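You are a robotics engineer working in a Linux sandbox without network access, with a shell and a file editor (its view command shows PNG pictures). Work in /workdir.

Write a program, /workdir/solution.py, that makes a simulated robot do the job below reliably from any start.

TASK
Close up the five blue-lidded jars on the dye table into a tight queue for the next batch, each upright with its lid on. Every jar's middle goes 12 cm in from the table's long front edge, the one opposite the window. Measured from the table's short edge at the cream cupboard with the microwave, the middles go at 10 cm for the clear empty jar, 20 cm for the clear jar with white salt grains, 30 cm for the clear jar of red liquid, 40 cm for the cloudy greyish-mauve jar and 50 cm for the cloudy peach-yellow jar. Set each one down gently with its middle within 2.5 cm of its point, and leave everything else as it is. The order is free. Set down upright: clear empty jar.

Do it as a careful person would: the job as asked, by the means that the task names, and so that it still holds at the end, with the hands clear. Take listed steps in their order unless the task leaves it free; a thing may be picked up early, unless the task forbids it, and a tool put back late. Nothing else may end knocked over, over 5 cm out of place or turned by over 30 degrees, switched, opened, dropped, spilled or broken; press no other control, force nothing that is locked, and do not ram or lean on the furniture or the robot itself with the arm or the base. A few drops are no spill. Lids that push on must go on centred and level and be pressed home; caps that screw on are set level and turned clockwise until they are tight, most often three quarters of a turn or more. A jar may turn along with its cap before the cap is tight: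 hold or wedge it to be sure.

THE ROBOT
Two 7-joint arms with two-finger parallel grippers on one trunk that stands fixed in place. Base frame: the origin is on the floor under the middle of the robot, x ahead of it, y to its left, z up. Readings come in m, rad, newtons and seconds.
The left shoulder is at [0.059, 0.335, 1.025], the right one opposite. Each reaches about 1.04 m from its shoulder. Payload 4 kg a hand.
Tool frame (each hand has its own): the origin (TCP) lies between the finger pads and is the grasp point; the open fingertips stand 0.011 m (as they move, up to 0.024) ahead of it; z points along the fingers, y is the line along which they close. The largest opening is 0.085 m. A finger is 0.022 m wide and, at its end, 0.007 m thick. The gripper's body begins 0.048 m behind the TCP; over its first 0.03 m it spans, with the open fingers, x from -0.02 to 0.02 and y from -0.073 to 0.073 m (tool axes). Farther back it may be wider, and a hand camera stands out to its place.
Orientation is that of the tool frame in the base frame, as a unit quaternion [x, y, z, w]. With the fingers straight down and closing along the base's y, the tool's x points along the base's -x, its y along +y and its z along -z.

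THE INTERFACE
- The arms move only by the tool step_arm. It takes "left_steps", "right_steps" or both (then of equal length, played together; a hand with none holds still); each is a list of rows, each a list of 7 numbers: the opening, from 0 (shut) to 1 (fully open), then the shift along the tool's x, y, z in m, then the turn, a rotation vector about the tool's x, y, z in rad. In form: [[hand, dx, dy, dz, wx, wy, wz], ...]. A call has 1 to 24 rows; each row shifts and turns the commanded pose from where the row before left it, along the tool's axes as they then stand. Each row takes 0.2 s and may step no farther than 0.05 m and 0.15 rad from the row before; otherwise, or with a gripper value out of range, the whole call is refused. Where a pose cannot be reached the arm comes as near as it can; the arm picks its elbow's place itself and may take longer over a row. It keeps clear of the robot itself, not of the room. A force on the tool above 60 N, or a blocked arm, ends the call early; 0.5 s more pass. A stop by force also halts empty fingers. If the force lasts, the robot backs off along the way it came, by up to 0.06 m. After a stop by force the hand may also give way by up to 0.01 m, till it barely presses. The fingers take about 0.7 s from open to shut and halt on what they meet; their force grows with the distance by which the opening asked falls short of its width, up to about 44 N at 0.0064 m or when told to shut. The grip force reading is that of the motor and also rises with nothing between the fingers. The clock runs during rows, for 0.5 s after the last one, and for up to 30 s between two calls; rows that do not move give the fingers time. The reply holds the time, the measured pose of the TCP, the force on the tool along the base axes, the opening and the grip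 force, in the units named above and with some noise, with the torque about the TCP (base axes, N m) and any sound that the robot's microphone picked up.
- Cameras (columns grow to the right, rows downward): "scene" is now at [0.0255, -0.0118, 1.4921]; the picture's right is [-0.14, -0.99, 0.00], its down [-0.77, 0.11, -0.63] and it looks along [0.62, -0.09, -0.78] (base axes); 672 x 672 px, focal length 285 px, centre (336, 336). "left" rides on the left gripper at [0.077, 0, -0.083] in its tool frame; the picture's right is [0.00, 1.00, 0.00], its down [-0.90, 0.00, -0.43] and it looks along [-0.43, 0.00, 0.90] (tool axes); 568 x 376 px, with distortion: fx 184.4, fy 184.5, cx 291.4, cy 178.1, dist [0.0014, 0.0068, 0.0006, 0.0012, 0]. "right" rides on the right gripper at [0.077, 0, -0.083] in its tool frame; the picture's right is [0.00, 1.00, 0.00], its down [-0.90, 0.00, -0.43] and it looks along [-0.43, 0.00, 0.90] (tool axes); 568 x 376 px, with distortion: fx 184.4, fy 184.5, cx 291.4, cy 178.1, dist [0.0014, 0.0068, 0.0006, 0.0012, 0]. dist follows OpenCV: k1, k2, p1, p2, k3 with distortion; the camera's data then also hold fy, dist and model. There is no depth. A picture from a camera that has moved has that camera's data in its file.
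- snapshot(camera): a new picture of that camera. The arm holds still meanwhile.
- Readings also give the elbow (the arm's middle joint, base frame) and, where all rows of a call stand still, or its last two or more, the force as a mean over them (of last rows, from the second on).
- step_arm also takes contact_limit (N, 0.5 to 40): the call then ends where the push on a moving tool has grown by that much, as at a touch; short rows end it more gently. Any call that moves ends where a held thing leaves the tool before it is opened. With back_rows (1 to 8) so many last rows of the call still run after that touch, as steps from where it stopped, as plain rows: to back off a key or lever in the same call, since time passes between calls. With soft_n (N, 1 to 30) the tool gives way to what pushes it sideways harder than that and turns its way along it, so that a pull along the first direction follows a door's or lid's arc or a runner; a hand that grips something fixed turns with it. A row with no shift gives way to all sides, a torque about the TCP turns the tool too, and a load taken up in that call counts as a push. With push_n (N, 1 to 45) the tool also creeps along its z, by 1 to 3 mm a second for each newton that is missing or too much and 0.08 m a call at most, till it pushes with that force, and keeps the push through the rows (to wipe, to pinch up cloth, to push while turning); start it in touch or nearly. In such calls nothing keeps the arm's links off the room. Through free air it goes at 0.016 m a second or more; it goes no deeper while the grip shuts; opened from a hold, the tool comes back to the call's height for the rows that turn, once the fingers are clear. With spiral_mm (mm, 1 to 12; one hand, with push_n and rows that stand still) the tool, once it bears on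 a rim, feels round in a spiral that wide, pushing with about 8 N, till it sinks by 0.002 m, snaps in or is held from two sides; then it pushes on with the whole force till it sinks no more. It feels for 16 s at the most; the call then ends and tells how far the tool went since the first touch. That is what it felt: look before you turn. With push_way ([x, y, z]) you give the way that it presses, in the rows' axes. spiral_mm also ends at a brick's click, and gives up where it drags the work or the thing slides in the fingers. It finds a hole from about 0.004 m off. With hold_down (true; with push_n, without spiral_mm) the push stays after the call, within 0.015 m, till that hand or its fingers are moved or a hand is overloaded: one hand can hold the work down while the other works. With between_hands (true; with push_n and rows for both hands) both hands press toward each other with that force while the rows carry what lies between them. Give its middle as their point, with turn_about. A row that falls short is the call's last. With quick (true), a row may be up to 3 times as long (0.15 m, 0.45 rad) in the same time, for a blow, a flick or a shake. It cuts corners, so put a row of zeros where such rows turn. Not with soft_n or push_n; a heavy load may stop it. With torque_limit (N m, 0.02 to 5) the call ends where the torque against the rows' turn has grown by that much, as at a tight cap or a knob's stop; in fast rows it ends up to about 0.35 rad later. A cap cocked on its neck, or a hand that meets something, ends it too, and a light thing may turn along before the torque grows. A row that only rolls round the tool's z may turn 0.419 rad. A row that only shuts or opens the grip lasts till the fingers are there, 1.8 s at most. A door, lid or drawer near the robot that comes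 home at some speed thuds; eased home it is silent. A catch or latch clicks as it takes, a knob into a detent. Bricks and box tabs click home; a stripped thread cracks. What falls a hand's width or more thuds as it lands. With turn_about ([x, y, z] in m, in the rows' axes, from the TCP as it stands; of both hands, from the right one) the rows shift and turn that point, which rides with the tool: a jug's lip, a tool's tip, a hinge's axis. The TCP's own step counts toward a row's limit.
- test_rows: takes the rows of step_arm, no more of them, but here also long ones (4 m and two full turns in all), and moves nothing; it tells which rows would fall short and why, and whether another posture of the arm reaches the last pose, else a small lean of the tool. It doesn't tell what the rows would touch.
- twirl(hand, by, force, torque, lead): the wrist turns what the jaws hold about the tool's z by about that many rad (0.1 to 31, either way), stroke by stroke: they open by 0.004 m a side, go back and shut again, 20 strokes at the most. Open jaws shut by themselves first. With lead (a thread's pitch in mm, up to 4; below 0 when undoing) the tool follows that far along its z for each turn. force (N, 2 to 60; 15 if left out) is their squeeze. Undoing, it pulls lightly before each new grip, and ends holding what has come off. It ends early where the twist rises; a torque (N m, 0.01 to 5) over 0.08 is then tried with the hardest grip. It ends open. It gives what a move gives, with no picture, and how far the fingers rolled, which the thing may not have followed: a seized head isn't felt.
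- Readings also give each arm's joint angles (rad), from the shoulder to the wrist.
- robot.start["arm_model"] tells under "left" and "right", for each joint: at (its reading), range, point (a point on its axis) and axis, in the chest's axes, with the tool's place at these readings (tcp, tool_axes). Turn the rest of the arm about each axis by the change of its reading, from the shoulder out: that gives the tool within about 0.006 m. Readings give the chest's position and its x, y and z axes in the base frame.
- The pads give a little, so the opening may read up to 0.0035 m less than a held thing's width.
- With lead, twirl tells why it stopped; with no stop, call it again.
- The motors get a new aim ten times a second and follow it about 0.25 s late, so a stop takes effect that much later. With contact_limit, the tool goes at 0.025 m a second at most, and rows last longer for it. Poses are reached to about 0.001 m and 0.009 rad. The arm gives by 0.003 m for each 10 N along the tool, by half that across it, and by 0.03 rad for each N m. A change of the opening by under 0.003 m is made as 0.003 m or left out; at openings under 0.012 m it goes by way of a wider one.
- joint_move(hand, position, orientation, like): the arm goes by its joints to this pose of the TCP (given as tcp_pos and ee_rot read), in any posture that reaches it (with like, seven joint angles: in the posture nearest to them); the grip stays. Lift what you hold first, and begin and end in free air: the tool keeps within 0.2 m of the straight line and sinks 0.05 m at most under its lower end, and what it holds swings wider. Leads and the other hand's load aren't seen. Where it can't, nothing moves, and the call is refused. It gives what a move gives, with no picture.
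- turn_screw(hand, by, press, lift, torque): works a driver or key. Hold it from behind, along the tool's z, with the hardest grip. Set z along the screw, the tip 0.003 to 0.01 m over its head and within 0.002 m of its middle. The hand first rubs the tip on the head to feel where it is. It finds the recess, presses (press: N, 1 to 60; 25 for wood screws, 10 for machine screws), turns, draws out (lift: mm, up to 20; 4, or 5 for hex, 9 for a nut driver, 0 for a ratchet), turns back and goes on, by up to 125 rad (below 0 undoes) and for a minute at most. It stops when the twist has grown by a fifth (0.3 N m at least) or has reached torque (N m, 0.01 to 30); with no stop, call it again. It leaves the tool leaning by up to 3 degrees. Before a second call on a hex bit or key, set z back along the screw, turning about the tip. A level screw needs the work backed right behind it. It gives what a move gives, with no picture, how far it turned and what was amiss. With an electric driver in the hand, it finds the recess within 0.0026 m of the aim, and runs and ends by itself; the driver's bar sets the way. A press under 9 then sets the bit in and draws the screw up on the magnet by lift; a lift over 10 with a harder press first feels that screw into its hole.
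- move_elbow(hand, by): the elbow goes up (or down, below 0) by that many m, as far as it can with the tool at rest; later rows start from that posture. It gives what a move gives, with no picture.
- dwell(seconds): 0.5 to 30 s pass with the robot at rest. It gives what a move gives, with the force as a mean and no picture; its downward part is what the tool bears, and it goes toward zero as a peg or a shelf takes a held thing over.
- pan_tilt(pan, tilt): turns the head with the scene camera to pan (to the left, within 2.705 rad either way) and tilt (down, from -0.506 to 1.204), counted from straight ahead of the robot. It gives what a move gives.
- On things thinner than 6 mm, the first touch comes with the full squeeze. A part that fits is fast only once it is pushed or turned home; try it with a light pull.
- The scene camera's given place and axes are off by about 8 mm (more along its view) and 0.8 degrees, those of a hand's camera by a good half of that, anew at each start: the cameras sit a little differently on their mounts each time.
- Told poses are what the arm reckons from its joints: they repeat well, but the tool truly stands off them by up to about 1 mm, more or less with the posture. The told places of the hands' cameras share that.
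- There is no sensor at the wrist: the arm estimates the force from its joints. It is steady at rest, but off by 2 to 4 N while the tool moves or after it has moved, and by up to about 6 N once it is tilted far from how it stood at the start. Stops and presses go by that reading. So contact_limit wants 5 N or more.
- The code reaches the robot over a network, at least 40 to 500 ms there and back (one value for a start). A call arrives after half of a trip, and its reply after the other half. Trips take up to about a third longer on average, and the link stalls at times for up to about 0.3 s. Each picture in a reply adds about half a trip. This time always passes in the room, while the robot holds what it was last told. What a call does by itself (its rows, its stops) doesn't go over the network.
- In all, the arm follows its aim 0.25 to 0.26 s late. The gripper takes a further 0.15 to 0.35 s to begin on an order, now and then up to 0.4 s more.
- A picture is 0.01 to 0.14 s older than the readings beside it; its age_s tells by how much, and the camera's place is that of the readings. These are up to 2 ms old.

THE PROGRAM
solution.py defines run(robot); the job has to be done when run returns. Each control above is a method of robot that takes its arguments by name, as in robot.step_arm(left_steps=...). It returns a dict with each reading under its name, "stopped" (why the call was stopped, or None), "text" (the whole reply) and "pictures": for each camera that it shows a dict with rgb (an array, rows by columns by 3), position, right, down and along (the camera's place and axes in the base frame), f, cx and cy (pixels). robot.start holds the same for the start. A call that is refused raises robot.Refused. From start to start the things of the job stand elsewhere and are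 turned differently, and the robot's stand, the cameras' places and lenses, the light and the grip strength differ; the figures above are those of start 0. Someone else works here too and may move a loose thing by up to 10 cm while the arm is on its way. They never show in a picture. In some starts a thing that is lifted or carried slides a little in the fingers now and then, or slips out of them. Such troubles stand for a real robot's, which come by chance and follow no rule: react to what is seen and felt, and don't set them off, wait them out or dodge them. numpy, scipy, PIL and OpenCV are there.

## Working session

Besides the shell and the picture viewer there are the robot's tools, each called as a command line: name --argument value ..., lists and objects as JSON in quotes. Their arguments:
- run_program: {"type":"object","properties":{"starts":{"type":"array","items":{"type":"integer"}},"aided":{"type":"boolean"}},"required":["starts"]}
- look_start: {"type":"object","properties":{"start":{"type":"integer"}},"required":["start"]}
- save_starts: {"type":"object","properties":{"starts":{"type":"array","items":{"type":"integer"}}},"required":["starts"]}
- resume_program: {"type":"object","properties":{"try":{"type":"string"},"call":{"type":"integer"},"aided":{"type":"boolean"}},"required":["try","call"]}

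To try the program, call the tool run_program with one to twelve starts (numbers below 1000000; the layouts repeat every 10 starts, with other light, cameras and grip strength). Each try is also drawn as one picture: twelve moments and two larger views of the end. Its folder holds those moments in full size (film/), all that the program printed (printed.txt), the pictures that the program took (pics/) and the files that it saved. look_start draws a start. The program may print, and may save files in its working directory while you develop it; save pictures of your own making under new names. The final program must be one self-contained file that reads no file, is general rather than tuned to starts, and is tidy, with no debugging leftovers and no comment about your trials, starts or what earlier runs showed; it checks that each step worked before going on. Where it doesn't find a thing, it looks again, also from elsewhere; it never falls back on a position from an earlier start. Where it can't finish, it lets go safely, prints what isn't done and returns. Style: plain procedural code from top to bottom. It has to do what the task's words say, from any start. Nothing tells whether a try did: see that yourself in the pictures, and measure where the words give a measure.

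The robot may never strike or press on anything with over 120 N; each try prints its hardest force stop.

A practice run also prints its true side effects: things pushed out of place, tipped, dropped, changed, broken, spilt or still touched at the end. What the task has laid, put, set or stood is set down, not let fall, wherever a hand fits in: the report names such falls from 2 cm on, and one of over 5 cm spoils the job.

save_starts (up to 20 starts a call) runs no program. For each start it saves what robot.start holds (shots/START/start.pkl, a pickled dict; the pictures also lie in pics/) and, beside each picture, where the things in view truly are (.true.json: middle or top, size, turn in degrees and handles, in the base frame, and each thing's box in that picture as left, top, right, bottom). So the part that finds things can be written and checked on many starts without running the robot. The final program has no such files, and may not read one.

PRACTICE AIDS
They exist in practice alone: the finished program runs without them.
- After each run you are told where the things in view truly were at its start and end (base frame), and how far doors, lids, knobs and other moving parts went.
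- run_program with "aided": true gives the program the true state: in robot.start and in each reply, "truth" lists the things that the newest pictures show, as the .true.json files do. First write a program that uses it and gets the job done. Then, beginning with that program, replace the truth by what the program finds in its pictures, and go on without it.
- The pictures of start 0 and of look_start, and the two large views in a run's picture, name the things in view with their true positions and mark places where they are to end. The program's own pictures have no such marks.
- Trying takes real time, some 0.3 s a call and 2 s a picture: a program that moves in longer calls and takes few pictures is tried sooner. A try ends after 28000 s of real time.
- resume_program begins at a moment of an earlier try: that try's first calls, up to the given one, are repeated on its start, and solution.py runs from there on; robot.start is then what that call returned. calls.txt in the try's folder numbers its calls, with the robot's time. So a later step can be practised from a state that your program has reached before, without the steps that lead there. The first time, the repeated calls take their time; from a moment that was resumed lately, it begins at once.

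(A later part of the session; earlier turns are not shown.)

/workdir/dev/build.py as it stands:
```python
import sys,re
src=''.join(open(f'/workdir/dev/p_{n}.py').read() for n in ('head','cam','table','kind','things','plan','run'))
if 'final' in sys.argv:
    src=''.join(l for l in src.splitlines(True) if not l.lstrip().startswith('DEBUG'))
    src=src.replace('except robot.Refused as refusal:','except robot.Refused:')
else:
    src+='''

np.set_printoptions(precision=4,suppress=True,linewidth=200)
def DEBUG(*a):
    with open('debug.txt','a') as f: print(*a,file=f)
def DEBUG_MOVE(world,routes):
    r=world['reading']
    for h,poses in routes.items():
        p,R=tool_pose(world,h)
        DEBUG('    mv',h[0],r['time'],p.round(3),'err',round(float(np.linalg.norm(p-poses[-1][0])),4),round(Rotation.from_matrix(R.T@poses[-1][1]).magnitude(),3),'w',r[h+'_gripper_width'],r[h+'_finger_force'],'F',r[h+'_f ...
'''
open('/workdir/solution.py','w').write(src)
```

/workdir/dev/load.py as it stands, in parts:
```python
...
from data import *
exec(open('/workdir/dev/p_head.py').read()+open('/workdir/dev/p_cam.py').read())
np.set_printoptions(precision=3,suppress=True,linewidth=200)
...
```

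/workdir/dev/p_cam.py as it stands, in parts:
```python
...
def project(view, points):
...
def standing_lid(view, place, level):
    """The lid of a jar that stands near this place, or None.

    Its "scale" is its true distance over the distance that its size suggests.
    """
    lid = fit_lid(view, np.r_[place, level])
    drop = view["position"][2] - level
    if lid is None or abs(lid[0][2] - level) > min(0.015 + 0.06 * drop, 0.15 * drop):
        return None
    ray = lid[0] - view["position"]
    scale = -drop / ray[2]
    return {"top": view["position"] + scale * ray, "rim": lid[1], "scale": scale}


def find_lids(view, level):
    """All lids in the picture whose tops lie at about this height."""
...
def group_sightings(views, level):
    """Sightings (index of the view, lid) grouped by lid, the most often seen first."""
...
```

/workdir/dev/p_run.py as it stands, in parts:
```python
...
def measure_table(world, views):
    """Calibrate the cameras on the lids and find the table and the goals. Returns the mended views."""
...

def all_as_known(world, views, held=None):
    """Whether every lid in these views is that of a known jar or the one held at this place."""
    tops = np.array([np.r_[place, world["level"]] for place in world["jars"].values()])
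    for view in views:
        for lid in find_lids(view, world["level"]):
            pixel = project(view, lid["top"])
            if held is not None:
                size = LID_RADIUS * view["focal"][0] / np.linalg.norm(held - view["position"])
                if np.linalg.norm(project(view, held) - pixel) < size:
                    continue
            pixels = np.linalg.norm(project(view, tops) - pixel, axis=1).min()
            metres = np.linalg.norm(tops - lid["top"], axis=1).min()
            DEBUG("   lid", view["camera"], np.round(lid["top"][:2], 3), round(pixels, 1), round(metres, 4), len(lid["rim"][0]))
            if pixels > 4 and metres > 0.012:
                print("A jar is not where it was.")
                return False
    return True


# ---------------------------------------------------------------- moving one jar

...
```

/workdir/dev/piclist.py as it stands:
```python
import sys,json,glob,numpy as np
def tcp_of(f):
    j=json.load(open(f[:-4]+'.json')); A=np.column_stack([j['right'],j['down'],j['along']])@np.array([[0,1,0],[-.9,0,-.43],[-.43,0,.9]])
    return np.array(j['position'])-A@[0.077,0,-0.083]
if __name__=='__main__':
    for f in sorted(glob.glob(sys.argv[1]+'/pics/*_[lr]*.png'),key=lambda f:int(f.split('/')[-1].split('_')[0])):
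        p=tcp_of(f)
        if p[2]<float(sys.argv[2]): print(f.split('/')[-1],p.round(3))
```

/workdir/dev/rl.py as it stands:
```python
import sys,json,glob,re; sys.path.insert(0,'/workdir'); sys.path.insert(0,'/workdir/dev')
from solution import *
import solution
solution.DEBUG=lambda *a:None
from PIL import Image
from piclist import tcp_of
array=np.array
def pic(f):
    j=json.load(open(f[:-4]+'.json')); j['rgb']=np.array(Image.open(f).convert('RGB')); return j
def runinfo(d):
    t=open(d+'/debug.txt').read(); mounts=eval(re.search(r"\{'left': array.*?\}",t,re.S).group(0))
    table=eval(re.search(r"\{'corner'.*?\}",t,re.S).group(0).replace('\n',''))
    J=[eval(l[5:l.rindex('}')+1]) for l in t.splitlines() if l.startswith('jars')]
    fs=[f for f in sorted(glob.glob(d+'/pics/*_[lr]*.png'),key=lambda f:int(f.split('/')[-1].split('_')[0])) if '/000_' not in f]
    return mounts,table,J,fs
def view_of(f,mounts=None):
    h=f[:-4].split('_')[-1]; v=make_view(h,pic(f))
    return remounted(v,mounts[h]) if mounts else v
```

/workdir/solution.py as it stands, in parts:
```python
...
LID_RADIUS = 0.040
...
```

run_program --starts '[31410,52711,77772,90123,123454,200005,333336,480017,565658,642079,777773,999997]'

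```text
start 31410: the program ran to its end; ended at 371 s after 289 calls; force stops 0; side effects: none; picture: runs/016_start31410/film.png
truly, at the start (base frame, m): empty dye jar middle [0.824, 0.333, 0.846], turned -155.0 degrees; dyeing area top [0.91, -0.14, 0.8], turned -90.0 degrees; salt jar middle [0.789, -0.072, 0.846], turned -68.0 degrees; washed scarlet jar middle [0.787, 0.157, 0.846], turned -96.0 degrees; fuchsia dye jar middle [0.671, -0.136, 0.846], turned 135.0 degrees; lemon yellow dye jar middle [0.644, -0.255, 0.846], turned -176.0 degrees; jar lid middle [0.644, -0.255, 0.888], turned -176.0 degrees; jar lid middle [0.671, -0.136, 0.888], turned 135.0 degrees; jar lid middle [0.789, -0.072, 0.888], turned -68.0 degrees; yellow dye bottle middle [0.802, -0.267, 0.885], turned -90.0 degrees; nozzle cap middle [0.806, -0.337, 0.982], turned -90.0 degrees; fuchsia dye bottle middle [0.806, -0.337, 0.885], turned -90.0 degrees; turquoise dye bottle middle [0.86, -0.295, 0.885], turned -90.0 degrees; round dye tub middle [0.696, -0.501, 0.846], turned -80.0 degrees; pink cloth bundle middle [0.696, -0.502, 0.834]; jar lid middle [0.787, 0.157, 0.888], turned -96.0 degrees
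truly, at the end (base frame, m): empty dye jar middle [0.66, 0.28, 0.846], turned -155.0 degrees; dyeing area top [0.91, -0.14, 0.8], turned -90.0 degrees; salt jar middle [0.66, 0.179, 0.846], turned 22.0 degrees; washed scarlet jar middle [0.659, 0.079, 0.846], turned -80.0 degrees; fuchsia dye jar middle [0.66, -0.021, 0.846], turned -180.0 degrees; lemon yellow dye jar middle [0.66, -0.121, 0.846], turned -176.0 degrees; round dye tub middle [0.696, -0.501, 0.846], turned -80.0 degrees; pink cloth bundle middle [0.696, -0.502, 0.834]; jar lid middle [0.66, 0.28, 0.888], turned -155.0 degrees
All five jars stand in the queue.

start 52711: the program ran to its end; ended at 470 s after 296 calls; force stops 0; side effects: none; picture: runs/016_start52711/film.png
truly, at the start (base frame, m): empty dye jar middle [0.784, 0.185, 0.846], turned -9.0 degrees; dyeing area top [0.86, -0.19, 0.8], turned -90.0 degrees; salt jar middle [0.77, -0.223, 0.846], turned -90.0 degrees; washed scarlet jar middle [0.759, -0.074, 0.846], turned 141.0 degrees; fuchsia dye jar middle [0.641, -0.293, 0.846], turned 93.0 degrees; lemon yellow dye jar middle [0.601, -0.413, 0.846], turned -90.0 degrees; jar lid middle [0.641, -0.293, 0.888], turned 93.0 degrees; jar lid middle [0.601, -0.413, 0.888], turned -90.0 degrees; nozzle cap middle [0.752, -0.317, 0.982], turned -90.0 degrees; nozzle cap middle [0.756, -0.387, 0.982], turned -90.0 degrees; jar lid middle [0.784, 0.185, 0.888], turned -9.0 degrees; yellow dye bottle middle [0.752, -0.317, 0.885], turned -90.0 degrees; jar lid middle [0.77, -0.223, 0.888], turned -90.0 degrees; fuchsia dye bottle middle [0.756, -0.387, 0.885], turned -90.0 degrees; nozzle cap middle [0.81, -0.345, 0.982], turned -90.0 degrees; jar lid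 middle [0.759, -0.074, 0.888], turned 141.0 degrees
truly, at the end (base frame, m): empty dye jar middle [0.611, 0.228, 0.846], turned -9.0 degrees; dyeing area top [0.86, -0.19, 0.8], turned -90.0 degrees; salt jar middle [0.611, 0.128, 0.846], turned -16.0 degrees; washed scarlet jar middle [0.608, 0.029, 0.846], turned 125.0 degrees; fuchsia dye jar middle [0.608, -0.069, 0.846], turned 167.0 degrees; lemon yellow dye jar middle [0.61, -0.17, 0.846], turned -2.0 degrees; round dye tub middle [0.646, -0.551, 0.846], turned -80.0 degrees; pink cloth bundle middle [0.646, -0.552, 0.834]; red nozzle tip middle [0.756, -0.387, 1.003], turned -90.0 degrees; nozzle cap middle [0.756, -0.387, 0.982], turned -90.0 degrees; red nozzle tip middle [0.752, -0.317, 1.003], turned -90.0 degrees; nozzle cap middle [0.752, -0.317, 0.982], turned -90.0 degrees; jar lid middle [0.611, 0.228, 0.888], turned -9.0 degrees; fuchsia dye bottle middle [0.756, -0.387, 0.885], turned -90.0 degrees
All five jars stand in the queue.

start 77772: the program ran to its end; ended at 329 s after 259 calls; force stops 0; side effects: none; picture: runs/016_start77772/film.png
truly, at the start (base frame, m): empty dye jar middle [0.807, 0.282, 0.846], turned -142.0 degrees; salt jar middle [0.82, -0.104, 0.846], turned -90.0 degrees; washed scarlet jar middle [0.816, 0.117, 0.846], turned -179.0 degrees; fuchsia dye jar middle [0.678, -0.136, 0.846], turned -16.0 degrees; lemon yellow dye jar middle [0.651, -0.295, 0.846], turned -90.0 degrees; jar lid middle [0.678, -0.136, 0.888], turned -16.0 degrees; jar lid middle [0.651, -0.295, 0.888], turned -90.0 degrees; jar lid middle [0.807, 0.282, 0.888], turned -142.0 degrees; jar lid middle [0.816, 0.117, 0.888], turned -179.0 degrees; nozzle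 cap middle [0.802, -0.217, 0.982], turned -90.0 degrees; yellow dye bottle middle [0.802, -0.217, 0.885], turned -90.0 degrees; jar lid middle [0.82, -0.104, 0.888], turned -90.0 degrees; fuchsia dye bottle middle [0.806, -0.287, 0.885], turned -90.0 degrees
truly, at the end (base frame, m): empty dye jar middle [0.66, 0.334, 0.846], turned -143.0 degrees; dyeing area top [0.91, -0.09, 0.8], turned -90.0 degrees; salt jar middle [0.656, 0.234, 0.846], turned 0.0 degrees; washed scarlet jar middle [0.656, 0.137, 0.846], turned -179.0 degrees; fuchsia dye jar middle [0.657, 0.039, 0.846], turned -1.0 degrees; lemon yellow dye jar middle [0.657, -0.063, 0.846], turned -30.0 degrees; jar lid middle [0.66, 0.334, 0.888], turned -143.0 degrees; round dye tub middle [0.696, -0.451, 0.846], turned -80.0 degrees; pink cloth bundle middle [0.696, -0.452, 0.834]
All five jars stand in the queue.

start 90123: the program ran to its end; ended at 456 s after 292 calls; force stops 0; side effects: none; picture: runs/016_start90123/film.png
truly, at the start (base frame, m): empty dye jar middle [0.88, 0.317, 0.846], turned -90.0 degrees; dyeing area top [0.96, -0.14, 0.8], turned -90.0 degrees; salt jar middle [0.874, -0.061, 0.846], turned 169.0 degrees; washed scarlet jar middle [0.851, 0.217, 0.846], turned 104.0 degrees; fuchsia dye jar middle [0.752, -0.104, 0.846], turned 83.0 degrees; lemon yellow dye jar middle [0.755, -0.221, 0.846], turned 84.0 degrees; jar lid middle [0.752, -0.104, 0.888], turned 83.0 degrees; jar lid middle [0.755, -0.221, 0.888], turned 84.0 degrees; jar lid middle [0.851, 0.217, 0.888], turned 104.0 degrees; jar lid middle [0.88, 0.317, 0.888], turned -90.0 degrees; nozzle cap middle [0.852, -0.267, 0.982], turned -90.0 degrees
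truly, at the end (base frame, m): empty dye jar middle [0.707, 0.278, 0.846], turned -90.0 degrees; dyeing area top [0.96, -0.14, 0.8], turned -90.0 degrees; salt jar middle [0.708, 0.179, 0.846], turned 153.0 degrees; washed scarlet jar middle [0.706, 0.079, 0.846], turned 103.0 degrees; fuchsia dye jar middle [0.707, -0.02, 0.846], turned 82.0 degrees; lemon yellow dye jar middle [0.708, -0.12, 0.846], turned 83.0 degrees; round dye tub middle [0.746, -0.501, 0.846], turned -80.0 degrees; pink cloth bundle middle [0.746, -0.502, 0.834]
All five jars stand in the queue.

start 123454: the program ran to its end; ended at 401 s after 288 calls; force stops 0; side effects: none; picture: runs/016_start123454/film.png
truly, at the start (base frame, m): empty dye jar middle [0.782, 0.305, 0.846], turned -43.0 degrees; dyeing area top [0.91, -0.14, 0.8], turned -90.0 degrees; salt jar middle [0.809, -0.051, 0.846], turned 7.0 degrees; washed scarlet jar middle [0.797, 0.104, 0.846], turned -147.0 degrees; fuchsia dye jar middle [0.708, -0.109, 0.846], turned -2.0 degrees; lemon yellow dye jar middle [0.669, -0.241, 0.846], turned -177.0 degrees; jar lid middle [0.669, -0.241, 0.888], turned -177.0 degrees; jar lid middle [0.708, -0.109, 0.888], turned -2.0 degrees; nozzle cap middle [0.802, -0.267, 0.982], turned -90.0 degrees; jar lid middle [0.782, 0.305, 0.888], turned -43.0 degrees; yellow dye bottle middle [0.802, -0.267, 0.885], turned -90.0 degrees; fuchsia dye bottle middle [0.806, -0.337, 0.885], turned -90.0 degrees; nozzle cap middle [0.86, -0.296, 0.982], turned -90.0 degrees; jar lid middle [0.809, -0.051, 0.888], turned 7.0 degrees; round dye tub middle [0.696, -0.501, 0.846], turned -80.0 degrees; pink cloth bundle middle [0.696, -0.502, 0.834]
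truly, at the end (base frame, m): empty dye jar middle [0.658, 0.28, 0.846], turned -42.0 degrees; dyeing area top [0.91, -0.14, 0.8], turned -90.0 degrees; salt jar middle [0.658, 0.18, 0.846], turned 97.0 degrees; washed scarlet jar middle [0.659, 0.08, 0.846], turned -117.0 degrees; fuchsia dye jar middle [0.655, -0.021, 0.846], turned 44.0 degrees; lemon yellow dye jar middle [0.654, -0.12, 0.846], turned -177.0 degrees; round dye tub middle [0.696, -0.501, 0.846], turned -80.0 degrees; pink cloth bundle middle [0.696, -0.502, 0.834]; jar lid middle [0.658, 0.28, 0.888], turned -42.0 degrees
All five jars stand in the queue.

start 200005: the program ran to its end; ended at 475 s after 286 calls; force stops 0; side effects: none; picture: runs/016_start200005/film.png
truly, at the start (base frame, m): empty dye jar middle [0.847, 0.217, 0.846], turned 135.0 degrees; salt jar middle [0.883, -0.123, 0.846], turned -78.0 degrees; washed scarlet jar middle [0.856, 0.06, 0.846], turned -169.0 degrees; fuchsia dye jar middle [0.717, -0.161, 0.846], turned 100.0 degrees; lemon yellow dye jar middle [0.706, -0.281, 0.846], turned -129.0 degrees; jar lid middle [0.717, -0.161, 0.888], turned 100.0 degrees; jar lid middle [0.706, -0.281, 0.888], turned -129.0 degrees; nozzle cap middle [0.802, -0.267, 0.982], turned -90.0 degrees; yellow dye bottle middle [0.802, -0.267, 0.885], turned -90.0 degrees; nozzle cap middle [0.806, -0.337, 0.982], turned -90.0 degrees; fuchsia dye bottle middle [0.806, -0.337, 0.885], turned -90.0 degrees; jar lid middle [0.847, 0.217, 0.888], turned 135.0 degrees; jar lid middle [0.883, -0.123, 0.888], turned -78.0 degrees; turquoise dye bottle middle [0.86, -0.295, 0.885], turned -90.0 degrees; jar lid middle [0.856, 0.06, 0.888], turned -169.0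 degrees; round dye tub middle [0.696, -0.501, 0.846], turned -80.0 degrees
truly, at the end (base frame, m): empty dye jar middle [0.66, 0.279, 0.846], turned 136.0 degrees; dyeing area top [0.91, -0.14, 0.8], turned -90.0 degrees; salt jar middle [0.66, 0.179, 0.846], turned -48.0 degrees; washed scarlet jar middle [0.659, 0.079, 0.846], turned -173.0 degrees; fuchsia dye jar middle [0.659, -0.021, 0.846], turned 85.0 degrees; lemon yellow dye jar middle [0.658, -0.122, 0.846], turned -127.0 degrees; round dye tub middle [0.696, -0.501, 0.846], turned -80.0 degrees; pink cloth bundle middle [0.696, -0.502, 0.834]; jar lid middle [0.66, 0.279, 0.888], turned 136.0 degrees
All five jars stand in the queue.

start 333336: the program ran to its end; ended at 388 s after 253 calls; force stops 0; side effects: none; picture: runs/016_start333336/film.png
truly, at the start (base frame, m): empty dye jar middle [0.801, 0.28, 0.846], turned 148.0 degrees; dyeing area top [0.91, -0.14, 0.8], turned -90.0 degrees; salt jar middle [0.836, -0.145, 0.846], turned 70.0 degrees; washed scarlet jar middle [0.794, 0.071, 0.846], turned 80.0 degrees; fuchsia dye jar middle [0.676, -0.184, 0.846], turned 48.0 degrees; lemon yellow dye jar middle [0.651, -0.339, 0.846], turned -90.0 degrees; jar lid middle [0.676, -0.184, 0.888], turned 48.0 degrees; jar lid middle [0.651, -0.339, 0.888], turned -90.0 degrees; jar lid middle [0.801, 0.28, 0.888], turned 148.0 degrees; jar lid middle [0.794, 0.071, 0.888], turned 80.0 degrees; nozzle cap middle [0.802, -0.267, 0.982], turned -90.0 degrees; yellow dye bottle middle [0.802, -0.267, 0.885], turned -90.0 degrees; jar lid middle [0.836, -0.145, 0.888], turned 70.0 degrees
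truly, at the end (base frame, m): empty dye jar middle [0.664, 0.277, 0.846], turned 147.0 degrees; dyeing area top [0.91, -0.14, 0.8], turned -90.0 degrees; salt jar middle [0.659, 0.179, 0.846], turned 145.0 degrees; washed scarlet jar middle [0.663, 0.079, 0.846], turned 81.0 degrees; fuchsia dye jar middle [0.665, -0.02, 0.846], turned 63.0 degrees; lemon yellow dye jar middle [0.664, -0.12, 0.846], turned -30.0 degrees; round dye tub middle [0.696, -0.501, 0.846], turned -80.0 degrees; pink cloth bundle middle [0.696, -0.502, 0.834]; jar lid middle [0.664, 0.277, 0.888], turned 147.0 degrees
A jar is not where it was.
All five jars stand in the queue.

start 480017: the program ran to its end; ended at 378 s after 287 calls; force stops 0; side effects: none; picture: runs/016_start480017/film.png
truly, at the start (base frame, m): empty dye jar middle [0.757, 0.264, 0.846], turned -159.0 degrees; dyeing area top [0.91, -0.19, 0.8], turned -90.0 degrees; salt jar middle [0.776, -0.176, 0.846], turned 94.0 degrees; washed scarlet jar middle [0.782, 0.074, 0.846], turned -65.0 degrees; fuchsia dye jar middle [0.641, -0.192, 0.846], turned 107.0 degrees; lemon yellow dye jar middle [0.625, -0.374, 0.846], turned 141.0 degrees; jar lid middle [0.641, -0.192, 0.888], turned 107.0 degrees; jar lid middle [0.625, -0.374, 0.888], turned 141.0 degrees; jar lid middle [0.776, -0.176, 0.888], turned 94.0 degrees; yellow dye bottle middle [0.802, -0.317, 0.885], turned -90.0 degrees; fuchsia dye bottle middle [0.806, -0.387, 0.885], turned -90.0 degrees; turquoise dye bottle middle [0.86, -0.345, 0.885], turned -90.0 degrees; jar lid middle [0.782, 0.074, 0.888], turned -65.0 degrees; round dye tub middle [0.696, -0.551, 0.846], turned -80.0 degrees; pink cloth bundle middle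 [0.696, -0.552, 0.834]; stained mixing cup middle [0.881, -0.05, 0.841], turned -90.0 degrees
truly, at the end (base frame, m): empty dye jar middle [0.659, 0.23, 0.846], turned -160.0 degrees; dyeing area top [0.91, -0.19, 0.8], turned -90.0 degrees; salt jar middle [0.66, 0.131, 0.846], turned 124.0 degrees; washed scarlet jar middle [0.659, 0.032, 0.846], turned -95.0 degrees; fuchsia dye jar middle [0.659, -0.07, 0.846], turned 166.0 degrees; lemon yellow dye jar middle [0.657, -0.17, 0.846], turned 141.0 degrees; round dye tub middle [0.696, -0.551, 0.846], turned -80.0 degrees; pink cloth bundle middle [0.696, -0.552, 0.834]; red nozzle tip middle [0.806, -0.387, 1.003], turned -90.0 degrees; nozzle cap middle [0.806, -0.387, 0.982], turned -90.0 degrees
All five jars stand in the queue.

start 565658: the program ran to its end; ended at 327 s after 253 calls; force stops 0; side effects: none; picture: runs/016_start565658/film.png
truly, at the start (base frame, m): empty dye jar middle [0.831, 0.232, 0.846], turned -133.0 degrees; dyeing area top [0.91, -0.19, 0.8], turned -90.0 degrees; salt jar middle [0.827, -0.157, 0.846], turned 103.0 degrees; washed scarlet jar middle [0.8, 0.056, 0.846], turned -90.0 degrees; fuchsia dye jar middle [0.686, -0.21, 0.846], turned 46.0 degrees; lemon yellow dye jar middle [0.663, -0.389, 0.846], turned -178.0 degrees; jar lid middle [0.686, -0.21, 0.888], turned 46.0 degrees; jar lid middle [0.663, -0.389, 0.888], turned -178.0 degrees; yellow dye bottle middle [0.802, -0.317, 0.885], turned -90.0 degrees; jar lid middle [0.827, -0.157, 0.888], turned 103.0 degrees; fuchsia dye bottle middle [0.806, -0.387, 0.885], turned -90.0 degrees; turquoise dye bottle middle [0.86, -0.345, 0.885], turned -90.0 degrees; jar lid middle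 [0.8, 0.056, 0.888], turned -90.0 degrees; round dye tub middle [0.696, -0.551, 0.846], turned -80.0 degrees; pink cloth bundle middle [0.696, -0.552, 0.834]
truly, at the end (base frame, m): empty dye jar middle [0.66, 0.23, 0.846], turned -133.0 degrees; dyeing area top [0.91, -0.19, 0.8], turned -90.0 degrees; salt jar middle [0.658, 0.128, 0.846], turned 178.0 degrees; washed scarlet jar middle [0.658, 0.029, 0.846], turned -90.0 degrees; fuchsia dye jar middle [0.655, -0.073, 0.846], turned 46.0 degrees; lemon yellow dye jar middle [0.656, -0.171, 0.846], turned -118.0 degrees; round dye tub middle [0.696, -0.551, 0.846], turned -80.0 degrees; pink cloth bundle middle [0.696, -0.552, 0.834]; red nozzle tip middle [0.806, -0.387, 1.003], turned -90.0 degrees; nozzle cap middle [0.806, -0.387, 0.982], turned -90.0 degrees
All five jars stand in the queue.

start 642079: the program ran to its end; ended at 313 s after 250 calls; force stops 0; side effects: none; picture: runs/016_start642079/film.png
truly, at the start (base frame, m): empty dye jar middle [0.809, 0.238, 0.846], turned -77.0 degrees; dyeing area top [0.91, -0.19, 0.8], turned -90.0 degrees; salt jar middle [0.839, -0.141, 0.846], turned -149.0 degrees; washed scarlet jar middle [0.803, 0.094, 0.846], turned -116.0 degrees; fuchsia dye jar middle [0.664, -0.17, 0.846], turned 164.0 degrees; lemon yellow dye jar middle [0.707, -0.336, 0.846], turned -78.0 degrees; jar lid middle [0.664, -0.17, 0.888], turned 164.0 degrees; jar lid middle [0.707, -0.336, 0.888], turned -78.0 degrees; jar lid middle [0.809, 0.238, 0.888], turned -77.0 degrees; yellow dye bottle middle [0.802, -0.317, 0.885], turned -90.0 degrees; jar lid middle [0.803, 0.094, 0.888], turned -116.0 degrees; jar lid middle [0.839, -0.141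, 0.888], turned -149.0 degrees; fuchsia dye bottle middle [0.806, -0.387, 0.885], turned -90.0 degrees; turquoise dye bottle middle [0.86, -0.345, 0.885], turned -90.0 degrees; round dye tub middle [0.696, -0.551, 0.846], turned -80.0 degrees; pink cloth bundle middle [0.696, -0.552, 0.834]
truly, at the end (base frame, m): empty dye jar middle [0.66, 0.232, 0.846], turned -76.0 degrees; dyeing area top [0.91, -0.19, 0.8], turned -90.0 degrees; salt jar middle [0.66, 0.133, 0.846], turned -74.0 degrees; washed scarlet jar middle [0.659, 0.032, 0.846], turned -147.0 degrees; fuchsia dye jar middle [0.658, -0.069, 0.846], turned 162.0 degrees; lemon yellow dye jar middle [0.659, -0.168, 0.846], turned -78.0 degrees; round dye tub middle [0.696, -0.551, 0.846], turned -80.0 degrees; pink cloth bundle middle [0.696, -0.552, 0.834]; red nozzle tip middle [0.806, -0.387, 1.003], turned -90.0 degrees; nozzle cap middle [0.806, -0.387, 0.982], turned -90.0 degrees
All five jars stand in the queue.

start 777773: the program ran to its end; ended at 364 s after 290 calls; force stops 0; side effects: none; picture: runs/016_start777773/film.png
truly, at the start (base frame, m): empty dye jar middle [0.88, 0.317, 0.846], turned -90.0 degrees; dyeing area top [0.96, -0.14, 0.8], turned -90.0 degrees; salt jar middle [0.874, -0.061, 0.846], turned 169.0 degrees; washed scarlet jar middle [0.851, 0.217, 0.846], turned 104.0 degrees; fuchsia dye jar middle [0.752, -0.104, 0.846], turned 83.0 degrees; lemon yellow dye jar middle [0.755, -0.221, 0.846], turned 84.0 degrees; jar lid middle [0.752, -0.104, 0.888], turned 83.0 degrees; jar lid middle [0.755, -0.221, 0.888], turned 84.0 degrees
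truly, at the end (base frame, m): empty dye jar middle [0.709, 0.279, 0.846], turned -90.0 degrees; dyeing area top [0.96, -0.14, 0.8], turned -90.0 degrees; salt jar middle [0.708, 0.178, 0.846], turned 153.0 degrees; washed scarlet jar middle [0.704, 0.08, 0.846], turned 103.0 degrees; fuchsia dye jar middle [0.71, -0.019, 0.846], turned 69.0 degrees; lemon yellow dye jar middle [0.708, -0.118, 0.846], turned 84.0 degrees; round dye tub middle [0.746, -0.501, 0.846], turned -80.0 degrees; pink cloth bundle middle [0.746, -0.502, 0.834]
All five jars stand in the queue.

start 999997: the program ran to its end; ended at 365 s after 286 calls; force stops 0; side effects: none; picture: runs/016_start999997/film.png
truly, at the start (base frame, m): empty dye jar middle [0.757, 0.264, 0.846], turned -159.0 degrees; dyeing area top [0.91, -0.19, 0.8], turned -90.0 degrees; salt jar middle [0.776, -0.176, 0.846], turned 94.0 degrees; washed scarlet jar middle [0.782, 0.074, 0.846], turned -65.0 degrees; fuchsia dye jar middle [0.641, -0.192, 0.846], turned 107.0 degrees; lemon yellow dye jar middle [0.625, -0.374, 0.846], turned 141.0 degrees; jar lid middle [0.641, -0.192, 0.888], turned 107.0 degrees; jar lid middle [0.625, -0.374, 0.888], turned 141.0 degrees; nozzle cap middle [0.802, -0.317, 0.982], turned -90.0 degrees; jar lid middle [0.776, -0.176, 0.888], turned 94.0 degrees; yellow dye bottle middle [0.802, -0.317, 0.885], turned -90.0 degrees; fuchsia dye bottle middle [0.806, -0.387, 0.885], turned -90.0 degrees; nozzle cap middle [0.86, -0.346, 0.982], turned -90.0 degrees; round dye tub middle [0.696, -0.551, 0.846], turned -80.0 degrees; pink cloth bundle middle [0.696, -0.552, 0.834]; turquoise dye bottle middle [0.86, -0.345, 0.885], turned -90.0 degrees
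truly, at the end (base frame, m): empty dye jar middle [0.661, 0.229, 0.846], turned -159.0 degrees; dyeing area top [0.91, -0.19, 0.8], turned -90.0 degrees; salt jar middle [0.661, 0.13, 0.846], turned 154.0 degrees; washed scarlet jar middle [0.66, 0.029, 0.846], turned -95.0 degrees; fuchsia dye jar middle [0.661, -0.072, 0.846], turned 160.0 degrees; lemon yellow dye jar middle [0.663, -0.169, 0.846], turned 141.0 degrees; round dye tub middle [0.696, -0.551, 0.846], turned -80.0 degrees; pink cloth bundle middle [0.696, -0.552, 0.834]; red nozzle tip middle [0.806, -0.387, 1.003], turned -90.0 degrees; nozzle cap middle [0.806, -0.387, 0.982], turned -90.0 degrees
All five jars stand in the queue.
```

```bash
cd /workdir && d=runs/016_start333336; grep -n "joint_move\|test_rows" $d/calls.txt | cut -c1-110; tail -45 $d/calls.txt | cut -c1-60 | tr '\n' ';' | cut -c1-1800; echo; cat > /tmp/t.py <<'E'
exec(open('/workdir/dev/rl.py').read())
d='runs/016_start333336'
fs=[f for f in sorted(glob.glob(d+'/pics/*_[lr]*.png'),key=lambda f:int(f.split('/')[-1].split('_')[0])) if '/000_' not in f]
w={}; measure_table(w,[view_of(f) for f in fs[:18]])
print(w['mounts'],w['level'],w['table'])
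import pickle; pickle.dump((w,fs),open('/tmp/w.pkl','wb'))
for f in fs[-42:]:
    v=view_of(f,w['mounts'])
    print(f.split('/')[-1],tcp_of(f).round(2),[l['top'][:2].round(3).tolist() for l in find_lids(v,w['level'])])
E
python3 /tmp/t.py
```

```text
2:2 10.4 s joint_move
4:4 21.8 s joint_move
31:31 82.5 s joint_move
32:32 90.0 s joint_move
33:33 90.3 s test_rows
66:66 131.2 s joint_move
67:67 131.6 s test_rows
110:110 192.6 s joint_move
111:111 202.0 s joint_move
112:112 202.3 s test_rows
145:145 240.8 s joint_move
146:146 241.2 s test_rows
182:182 286.3 s joint_move
183:183 286.6 s test_rows
222:222 334.7 s joint_move
223:223 341.9 s joint_move
250:250 378.1 s joint_move
251:251 387.1 s joint_move
209 314.5 s snapshot;210 315.1 s snapshot;211 318.1 s step_arm;212 318.4 s snapshot;213 319.0 s snapshot;214 319.6 s snapshot;215 321.7 s step_arm;216 322.0 s snapshot;217 324.5 s step_arm;218 324.9 s snapshot;219 326.5 s step_arm;220 326.9 s snapshot;221 329.7 s step_arm;222 334.7 s joint_move;223 341.9 s joint_move;224 342.2 s snapshot;225 342.7 s snapshot;226 345.3 s step_arm;227 345.6 s snapshot;228 346.1 s snapshot;229 348.3 s step_arm;230 348.6 s snapshot;231 349.1 s snapshot;232 352.2 s step_arm;233 352.6 s snapshot;234 353.1 s snapshot;235 355.3 s step_arm;236 355.6 s snapshot;237 356.1 s snapshot;238 359.7 s step_arm;239 360.0 s snapshot;240 360.6 s snapshot;241 363.1 s step_arm;242 363.5 s snapshot;243 363.9 s snapshot;244 366.0 s step_arm;245 366.4 s snapshot;246 366.9 s snapshot;247 369.5 s step_arm;248 369.8 s snapshot;249 370.4 s snapshot;250 378.1 s joint_move;251 387.1 s joint_move;252 387.5 s snapshot;253 388.1 s snapshot;

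{'left': array([ 0.00159546,  0.00772338,  0.00065632,  0.00166457, -0.00654538,
       -0.00167981]), 'right': array([ 0.00405678,  0.00577024, -0.00499351,  0.0133996 ,  0.00901088,
       -0.00700277])} 0.8970752031047555 {'corner': array([0.536, 0.376]), 'axes': array([[ 1.,  0.],
       [-0.,  1.]]), 'height': np.float64(0.8020752031047556)}
215_left.png [0.42 0.54 1.13] [[0.661, -0.017], [0.658, 0.081], [0.654, 0.18], [0.66, 0.278]]
216_right.png [ 0.61 -0.31  0.99] [[0.649, -0.335]]
218_left.png [0.42 0.54 1.13] [[0.661, -0.017], [0.658, 0.081], [0.654, 0.18], [0.66, 0.278]]
219_right.png [ 0.61 -0.31  0.93] [[0.647, -0.334]]
221_left.png [0.42 0.54 1.13] [[0.661, -0.017], [0.658, 0.08], [0.653, 0.18], [0.66, 0.278]]
222_right.png [ 0.6  -0.31  0.88] [[0.645, -0.333]]
224_left.png [0.42 0.54 1.13] [[0.661, -0.018], [0.658, 0.081], [0.653, 0.18], [0.66, 0.278]]
225_right.png [ 0.64 -0.33  0.86] [[0.646, -0.334]]
229_right.png [ 0.64 -0.33  0.87] [[0.658, -0.34]]
230_left.png [0.42 0.54 1.13] [[0.661, -0.017], [0.658, 0.081], [0.654, 0.179], [0.66, 0.278]]
232_right.png [ 0.64 -0.27  0.87] [[0.658, -0.279]]
233_left.png [0.42 0.54 1.13] [[0.661, -0.017], [0.658, 0.081], [0.653, 0.18], [0.66, 0.278]]
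235_right.png [ 0.64 -0.2   0.87] [[0.658, -0.21]]
236_left.png [0.42 0.54 1.13] [[0.661, -0.018], [0.658, 0.081], [0.653, 0.179], [0.66, 0.278]]
238_right.png [ 0.65 -0.15  0.87] [[0.668, -0.153], [0.658, -0.027]]
239_left.png [0.42 0.54 1.13] [[0.661, -0.018], [0.658, 0.081], [0.654, 0.18], [0.66, 0.278]]
242_right.png [ 0.65 -0.13  0.87] [[0.666, -0.116], [0.659, -0.029], [0.656, 0.063]]
243_left.png [0.42 0.54 1.13] [[0.66, -0.017], [0.658, 0.08], [0.654, 0.18], [0.66, 0.278]]
244_right.png [ 0.65 -0.13  0.87] [[0.666, -0.116], [0.658, -0.029], [0.656, 0.063]]
246_right.png [ 0.65 -0.13  0.86] [[0.658, -0.03], [0.658, -0.122], [0.656, 0.061]]
248_right.png [ 0.65 -0.13  0.86] [[0.657, -0.122], [0.658, -0.03], [0.656, 0.061]]
250_right.png [ 0.61 -0.15  0.88] [[0.655, 0.064], [0.657, -0.122], [0.657, -0.029]]
255_left.png [0.47 0.32 1.13] [[0.661, -0.119], [0.661, 0.277], [0.655, 0.178], [0.659, 0.079], [0.661, -0.02]]
256_right.png [ 0.47 -0.16  1.13] [[0.661, -0.12], [0.655, 0.177], [0.661, -0.02], [0.659, 0.077], [0.66, 0.274]]
258_left.png [0.47 0.16 1.13] [[0.655, 0.178], [0.659, 0.079], [0.661, -0.119], [0.66, 0.277], [0.661, -0.02]]
259_right.png [ 0.47 -0.32  1.13] [[0.66, -0.119], [0.659, 0.078], [0.661, -0.02], [0.654, 0.178]]
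261_left.png [0.47 0.   1.13] [[0.654, 0.178], [0.661, -0.12], [0.661, -0.02], [0.659, 0.078], [0.659, 0.276]]
262_right.png [ 0.47 -0.48  1.13] [[0.66, -0.119], [0.661, -0.02]]
264_left.png [0.55 0.   1.05] [[0.661, -0.02], [0.661, -0.12], [0.659, 0.078], [0.654, 0.177], [0.659, 0.275]]
265_right.png [ 0.55 -0.48  1.05] [[0.661, -0.119], [0.661, -0.02]]
267_left.png [0.55 0.16 1.05] [[0.661, -0.118], [0.659, 0.079], [0.655, 0.179], [0.66, 0.277], [0.661, -0.019]]
268_right.png [ 0.55 -0.32  1.05] [[0.659, 0.08], [0.661, -0.118], [0.661, -0.019], [0.654, 0.18]]
270_left.png [0.55 0.32 1.05] [[0.66, 0.277], [0.66, -0.115], [0.658, 0.081], [0.654, 0.179], [0.661, -0.017]]
272_right.png [ 0.55 -0.16  1.05] [[0.661, -0.12], [0.656, 0.174], [0.66, 0.076], [0.661, -0.022], [0.661, 0.271]]
274_left.png [0.67 0.32 1.13] [[0.662, -0.118], [0.662, -0.019], [0.655, 0.179], [0.66, 0.08], [0.66, 0.278]]
275_right.png [ 0.67 -0.16  1.13] [[0.655, 0.178], [0.662, -0.119], [0.66, 0.275], [0.662, -0.02], [0.66, 0.078]]
277_left.png [0.67 0.16 1.13] [[0.661, -0.119], [0.659, 0.079], [0.661, -0.02], [0.654, 0.179]]
278_right.png [ 0.67 -0.32  1.13] [[0.658, 0.078], [0.654, 0.177], [0.661, -0.021], [0.662, -0.12]]
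280_left.png [0.67 0.   1.13] [[0.661, -0.12], [0.661, -0.019], [0.659, 0.079]]
281_right.png [ 0.67 -0.48  1.13] [[0.66, -0.02], [0.66, -0.12], [0.658, 0.079]]
285_left.png [0.42 0.54 1.13] [[0.661, -0.018], [0.658, 0.08], [0.654, 0.179], [0.661, 0.278]]
286_right.png [ 0.42 -0.54  1.13] [[0.661, -0.114], [0.663, -0.014]]
```

View /workdir/runs/016_start333336/film.png

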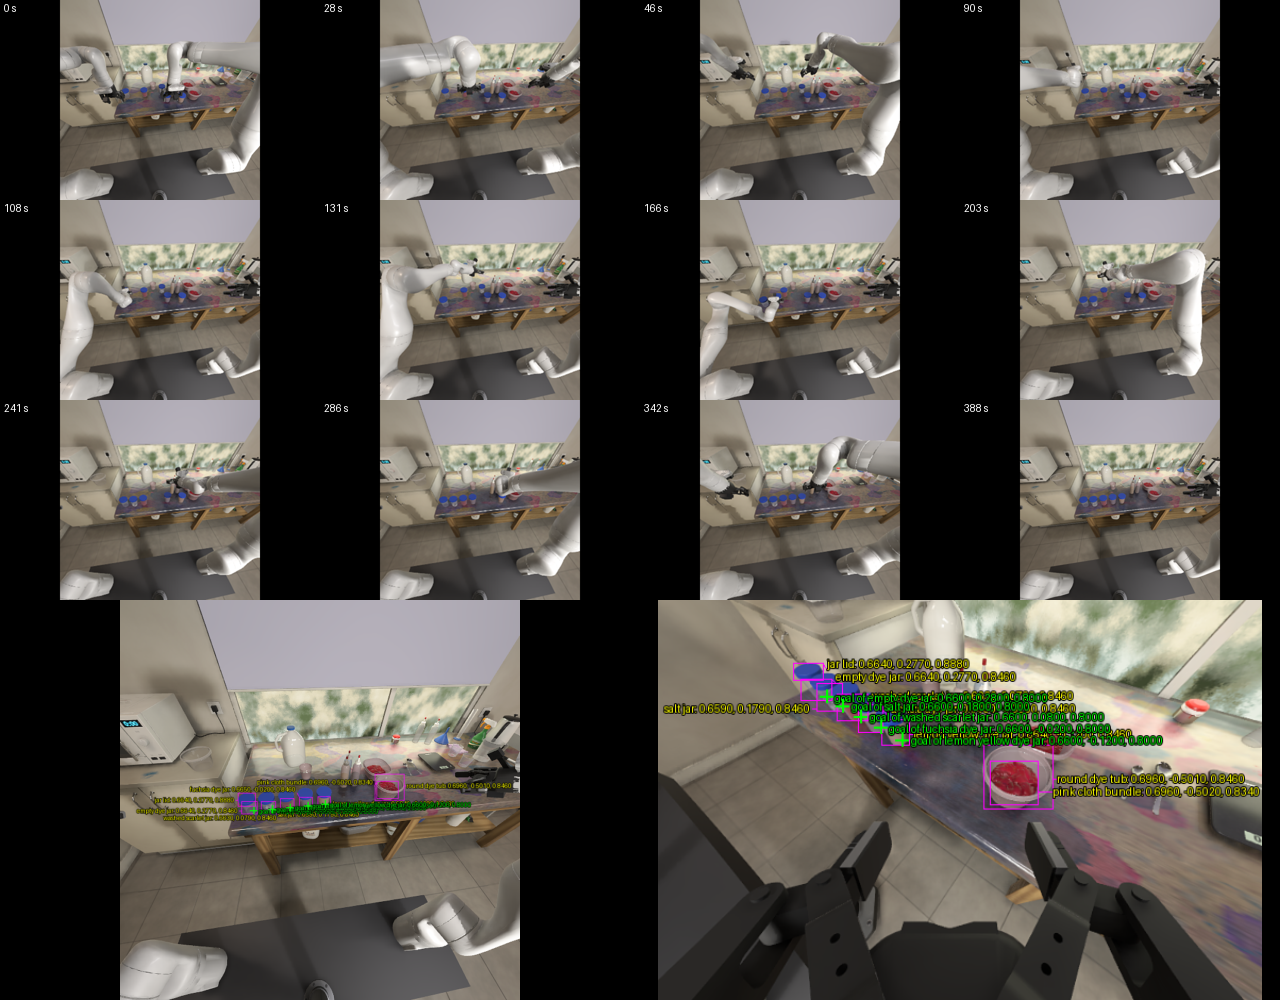

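```bash
cd /workdir && cat > dev/t_alarm.py <<'E'
exec(open('/workdir/dev/rl.py').read())
from multiprocessing import Pool
import pickle
def job(d):
    fs=[f for f in sorted(glob.glob(d+'/pics/*_[lr]*.png'),key=lambda f:int(f.split('/')[-1].split('_')[0])) if '/000_' not in f]
    w={}; v0=measure_table(w,[view_of(f) for f in fs[:18]]); lv=w['level']
    P=[]
    for vs in (v0,[view_of(f,w['mounts']) for f in fs[-20:-2]]):
        P+=[np.median([l['top'] for _,l in g],0) for g in group_sightings(vs,lv)[:5]]
    P=np.array(P); out=[]
    for f in fs[18:-20]+fs[-2:]:
        v=view_of(f,w['mounts'])
        for l in find_lids(v,lv):
            dist=np.linalg.norm(l['top']-v['position'])
            if dist<0.13: continue
            m=np.linalg.norm(P-l['top'],axis=1); k=m.argmin()
            if m[k]>0.03: continue
            out.append((f,dist,v['position'][2]-lv,m[k],np.linalg.norm(project(v,P[k])-project(v,l['top'])),l['scale'],len(l['rim'][0])))
    return d,lv,w['mounts'],out
if __name__=='__main__':
    with Pool(2) as Pl: R=Pl.map(job,sorted(glob.glob('runs/016*')))
    pickle.dump(R,open('/tmp/alarm.pkl','wb'))
    for d,lv,m,out in R:
        print(d,round(lv,4),[ (np.linalg.norm(x[:3])*1000).round(1) for x in m.values()],len(out))
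        for o in sorted(out,key=lambda o:-min(o[3]/0.012,o[4]/4))[:3]: print('    ',o[0].split('/')[-1],np.round(o[1:],3))
E
OMP_NUM_THREADS=1 python3 dev/t_alarm.py
```

```text
runs/016_start123454 0.8946 [np.float64(4.1), np.float64(7.6)] 247
     239_left.png [7.450e-01 3.470e-01 2.800e-02 4.874e+00 1.037e+00 6.000e+01]
     141_right.png [7.580e-01 3.390e-01 2.200e-02 3.441e+00 1.022e+00 6.000e+01]
     262_right.png [2.870e-01 8.100e-02 4.000e-03 2.263e+00 9.850e-01 4.500e+01]
runs/016_start200005 0.8951 [np.float64(9.3), np.float64(8.7)] 285
     240_left.png [7.430e-01 3.380e-01 2.700e-02 4.879e+00 1.035e+00 6.000e+01]
     159_left.png [5.860e-01 3.380e-01 2.000e-02 4.458e+00 9.890e-01 6.000e+01]
     106_right.png [6.250e-01 3.430e-01 2.200e-02 4.424e+00 1.027e+00 6.000e+01]
runs/016_start31410 0.8942 [np.float64(8.8), np.float64(6.1)] 244
     243_left.png [7.390e-01 3.370e-01 2.500e-02 4.552e+00 1.038e+00 6.000e+01]
     144_right.png [7.330e-01 3.470e-01 2.500e-02 4.196e+00 1.031e+00 6.000e+01]
     246_right.png [2.380e-01 7.100e-02 5.000e-03 2.629e+00 9.760e-01 2.800e+01]
runs/016_start333336 0.8971 [np.float64(7.9), np.float64(8.6)] 217
     248_right.png [2.320e-01 6.600e-02 1.800e-02 9.697e+00 9.160e-01 3.300e+01]
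     246_right.png [2.33e-01 6.70e-02 1.70e-02 9.55e+00 9.19e-01 3.30e+01]
     205_right.png [2.330e-01 6.600e-02 1.700e-02 8.986e+00 9.110e-01 2.800e+01]
runs/016_start480017 0.8951 [np.float64(3.7), np.float64(0.8)] 261
     155_left.png [6.260e-01 3.460e-01 2.000e-02 4.153e+00 1.012e+00 6.000e+01]
     186_left.png [7.280e-01 3.460e-01 2.200e-02 3.698e+00 1.034e+00 6.000e+01]
     192_left.png [6.980e-01 3.460e-01 1.800e-02 3.413e+00 1.011e+00 6.000e+01]
runs/016_start52711 0.8958 [np.float64(10.0), np.float64(3.9)] 257
     200_left.png [6.770e-01 3.350e-01 2.200e-02 4.359e+00 1.027e+00 6.000e+01]
     104_right.png [7.150e-01 3.410e-01 2.200e-02 3.739e+00 9.920e-01 6.000e+01]
     142_right.png [6.230e-01 3.410e-01 1.700e-02 3.421e+00 1.011e+00 6.000e+01]
runs/016_start565658 0.8946 [np.float64(3.7), np.float64(3.0)] 234
     160_left.png [7.040e-01 3.440e-01 2.700e-02 5.082e+00 1.019e+00 6.000e+01]
     153_left.png [7.530e-01 3.440e-01 2.800e-02 4.536e+00 1.033e+00 6.000e+01]
     103_right.png [6.960e-01 3.430e-01 1.600e-02 2.763e+00 9.820e-01 6.000e+01]
runs/016_start642079 0.895 [np.float64(5.1), np.float64(3.1)] 238
     148_left.png [7.310e-01 3.460e-01 2.900e-02 4.766e+00 1.049e+00 6.000e+01]
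     157_left.png [6.990e-01 3.460e-01 2.300e-02 4.362e+00 1.028e+00 6.000e+01]
     101_right.png [7.110e-01 3.420e-01 1.400e-02 2.417e+00 1.010e+00 6.000e+01]
runs/016_start77772 0.8961 [np.float64(4.8), np.float64(2.0)] 231
     204_left.png [6.970e-01 3.400e-01 2.600e-02 4.960e+00 1.027e+00 6.000e+01]
     164_left.png [6.200e-01 3.400e-01 2.200e-02 4.683e+00 1.037e+00 6.000e+01]
     155_left.png [7.240e-01 3.400e-01 2.700e-02 4.469e+00 1.027e+00 6.000e+01]
runs/016_start777773 0.8954 [np.float64(8.1), np.float64(0.8)] 267
     200_left.png [7.670e-01 3.450e-01 2.500e-02 4.186e+00 1.023e+00 6.000e+01]
     139_right.png [7.920e-01 3.430e-01 2.600e-02 3.822e+00 9.990e-01 6.000e+01]
     098_right.png [6.850e-01 3.430e-01 1.800e-02 3.369e+00 1.022e+00 6.000e+01]
runs/016_start90123 0.8949 [np.float64(5.5), np.float64(7.0)] 278
     206_left.png [7.640e-01 3.430e-01 2.700e-02 4.500e+00 1.025e+00 6.000e+01]
     145_right.png [7.900e-01 3.400e-01 2.400e-02 3.568e+00 9.970e-01 6.000e+01]
     120_right.png [2.100e-01 8.200e-02 4.000e-03 1.955e+00 9.700e-01 3.600e+01]
runs/016_start999997 0.8946 [np.float64(7.7), np.float64(8.1)] 257
     137_right.png [6.610e-01 3.380e-01 2.600e-02 4.794e+00 1.000e+00 6.000e+01]
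     187_left.png [7.310e-01 3.400e-01 2.700e-02 4.407e+00 1.043e+00 6.000e+01]
     193_left.png [7.040e-01 3.400e-01 2.300e-02 4.225e+00 1.024e+00 6.000e+01]
```

```bash
cd /workdir && cp solution.py /workdir/dev/final_016.py && python3 - <<'E'
def sub(p,pairs):
    s=open(p).read()
    for a,b in pairs:
        assert s.count(a)==1,(p,a,s.count(a))
        s=s.replace(a,b)
    open(p,'w').write(s)
s=open('dev/p_run.py').read()
a=s.index('def all_as_known'); b=s.index('# ---------------------------------------------------------------- moving one jar')
s=s[:a]+'''def off_sight(view, point, others):
    """How far the others lie from the camera's line of sight through this point."""
    ray = point - view["position"]
    return np.linalg.norm(np.cross(others - view["position"], ray), axis=-1) / np.linalg.norm(ray)


def all_as_known(world, views, held=None):
    """Whether every lid in these views is that of a known jar or the one held at this place."""
    tops = np.array([np.r_[place, world["level"]] for place in world["jars"].values()])
    for view in views:
        for lid in find_lids(view, world["level"]):
            if held is not None and off_sight(view, lid["top"], held) < LID_RADIUS:
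                continue
            allowed = 0.008 + 0.014 * np.linalg.norm(lid["top"] - view["position"])
            DEBUG("   lid", view["camera"], np.round(lid["top"][:2], 3), round(off_sight(view, lid["top"], tops).min() / allowed, 2), len(lid["rim"][0]))
            if off_sight(view, lid["top"], tops).min() > allowed:
                print("A jar is not where it was.")
                return False
    return True


'''+s[b:]
open('dev/p_run.py','w').write(s)
sub('dev/p_cam.py',[('min(0.015 + 0.06 * drop, 0.15 * drop)','0.015 + 0.06 * drop')])
E
python3 dev/build.py; python3 -c "import solution"
```

```text
(no output)
```

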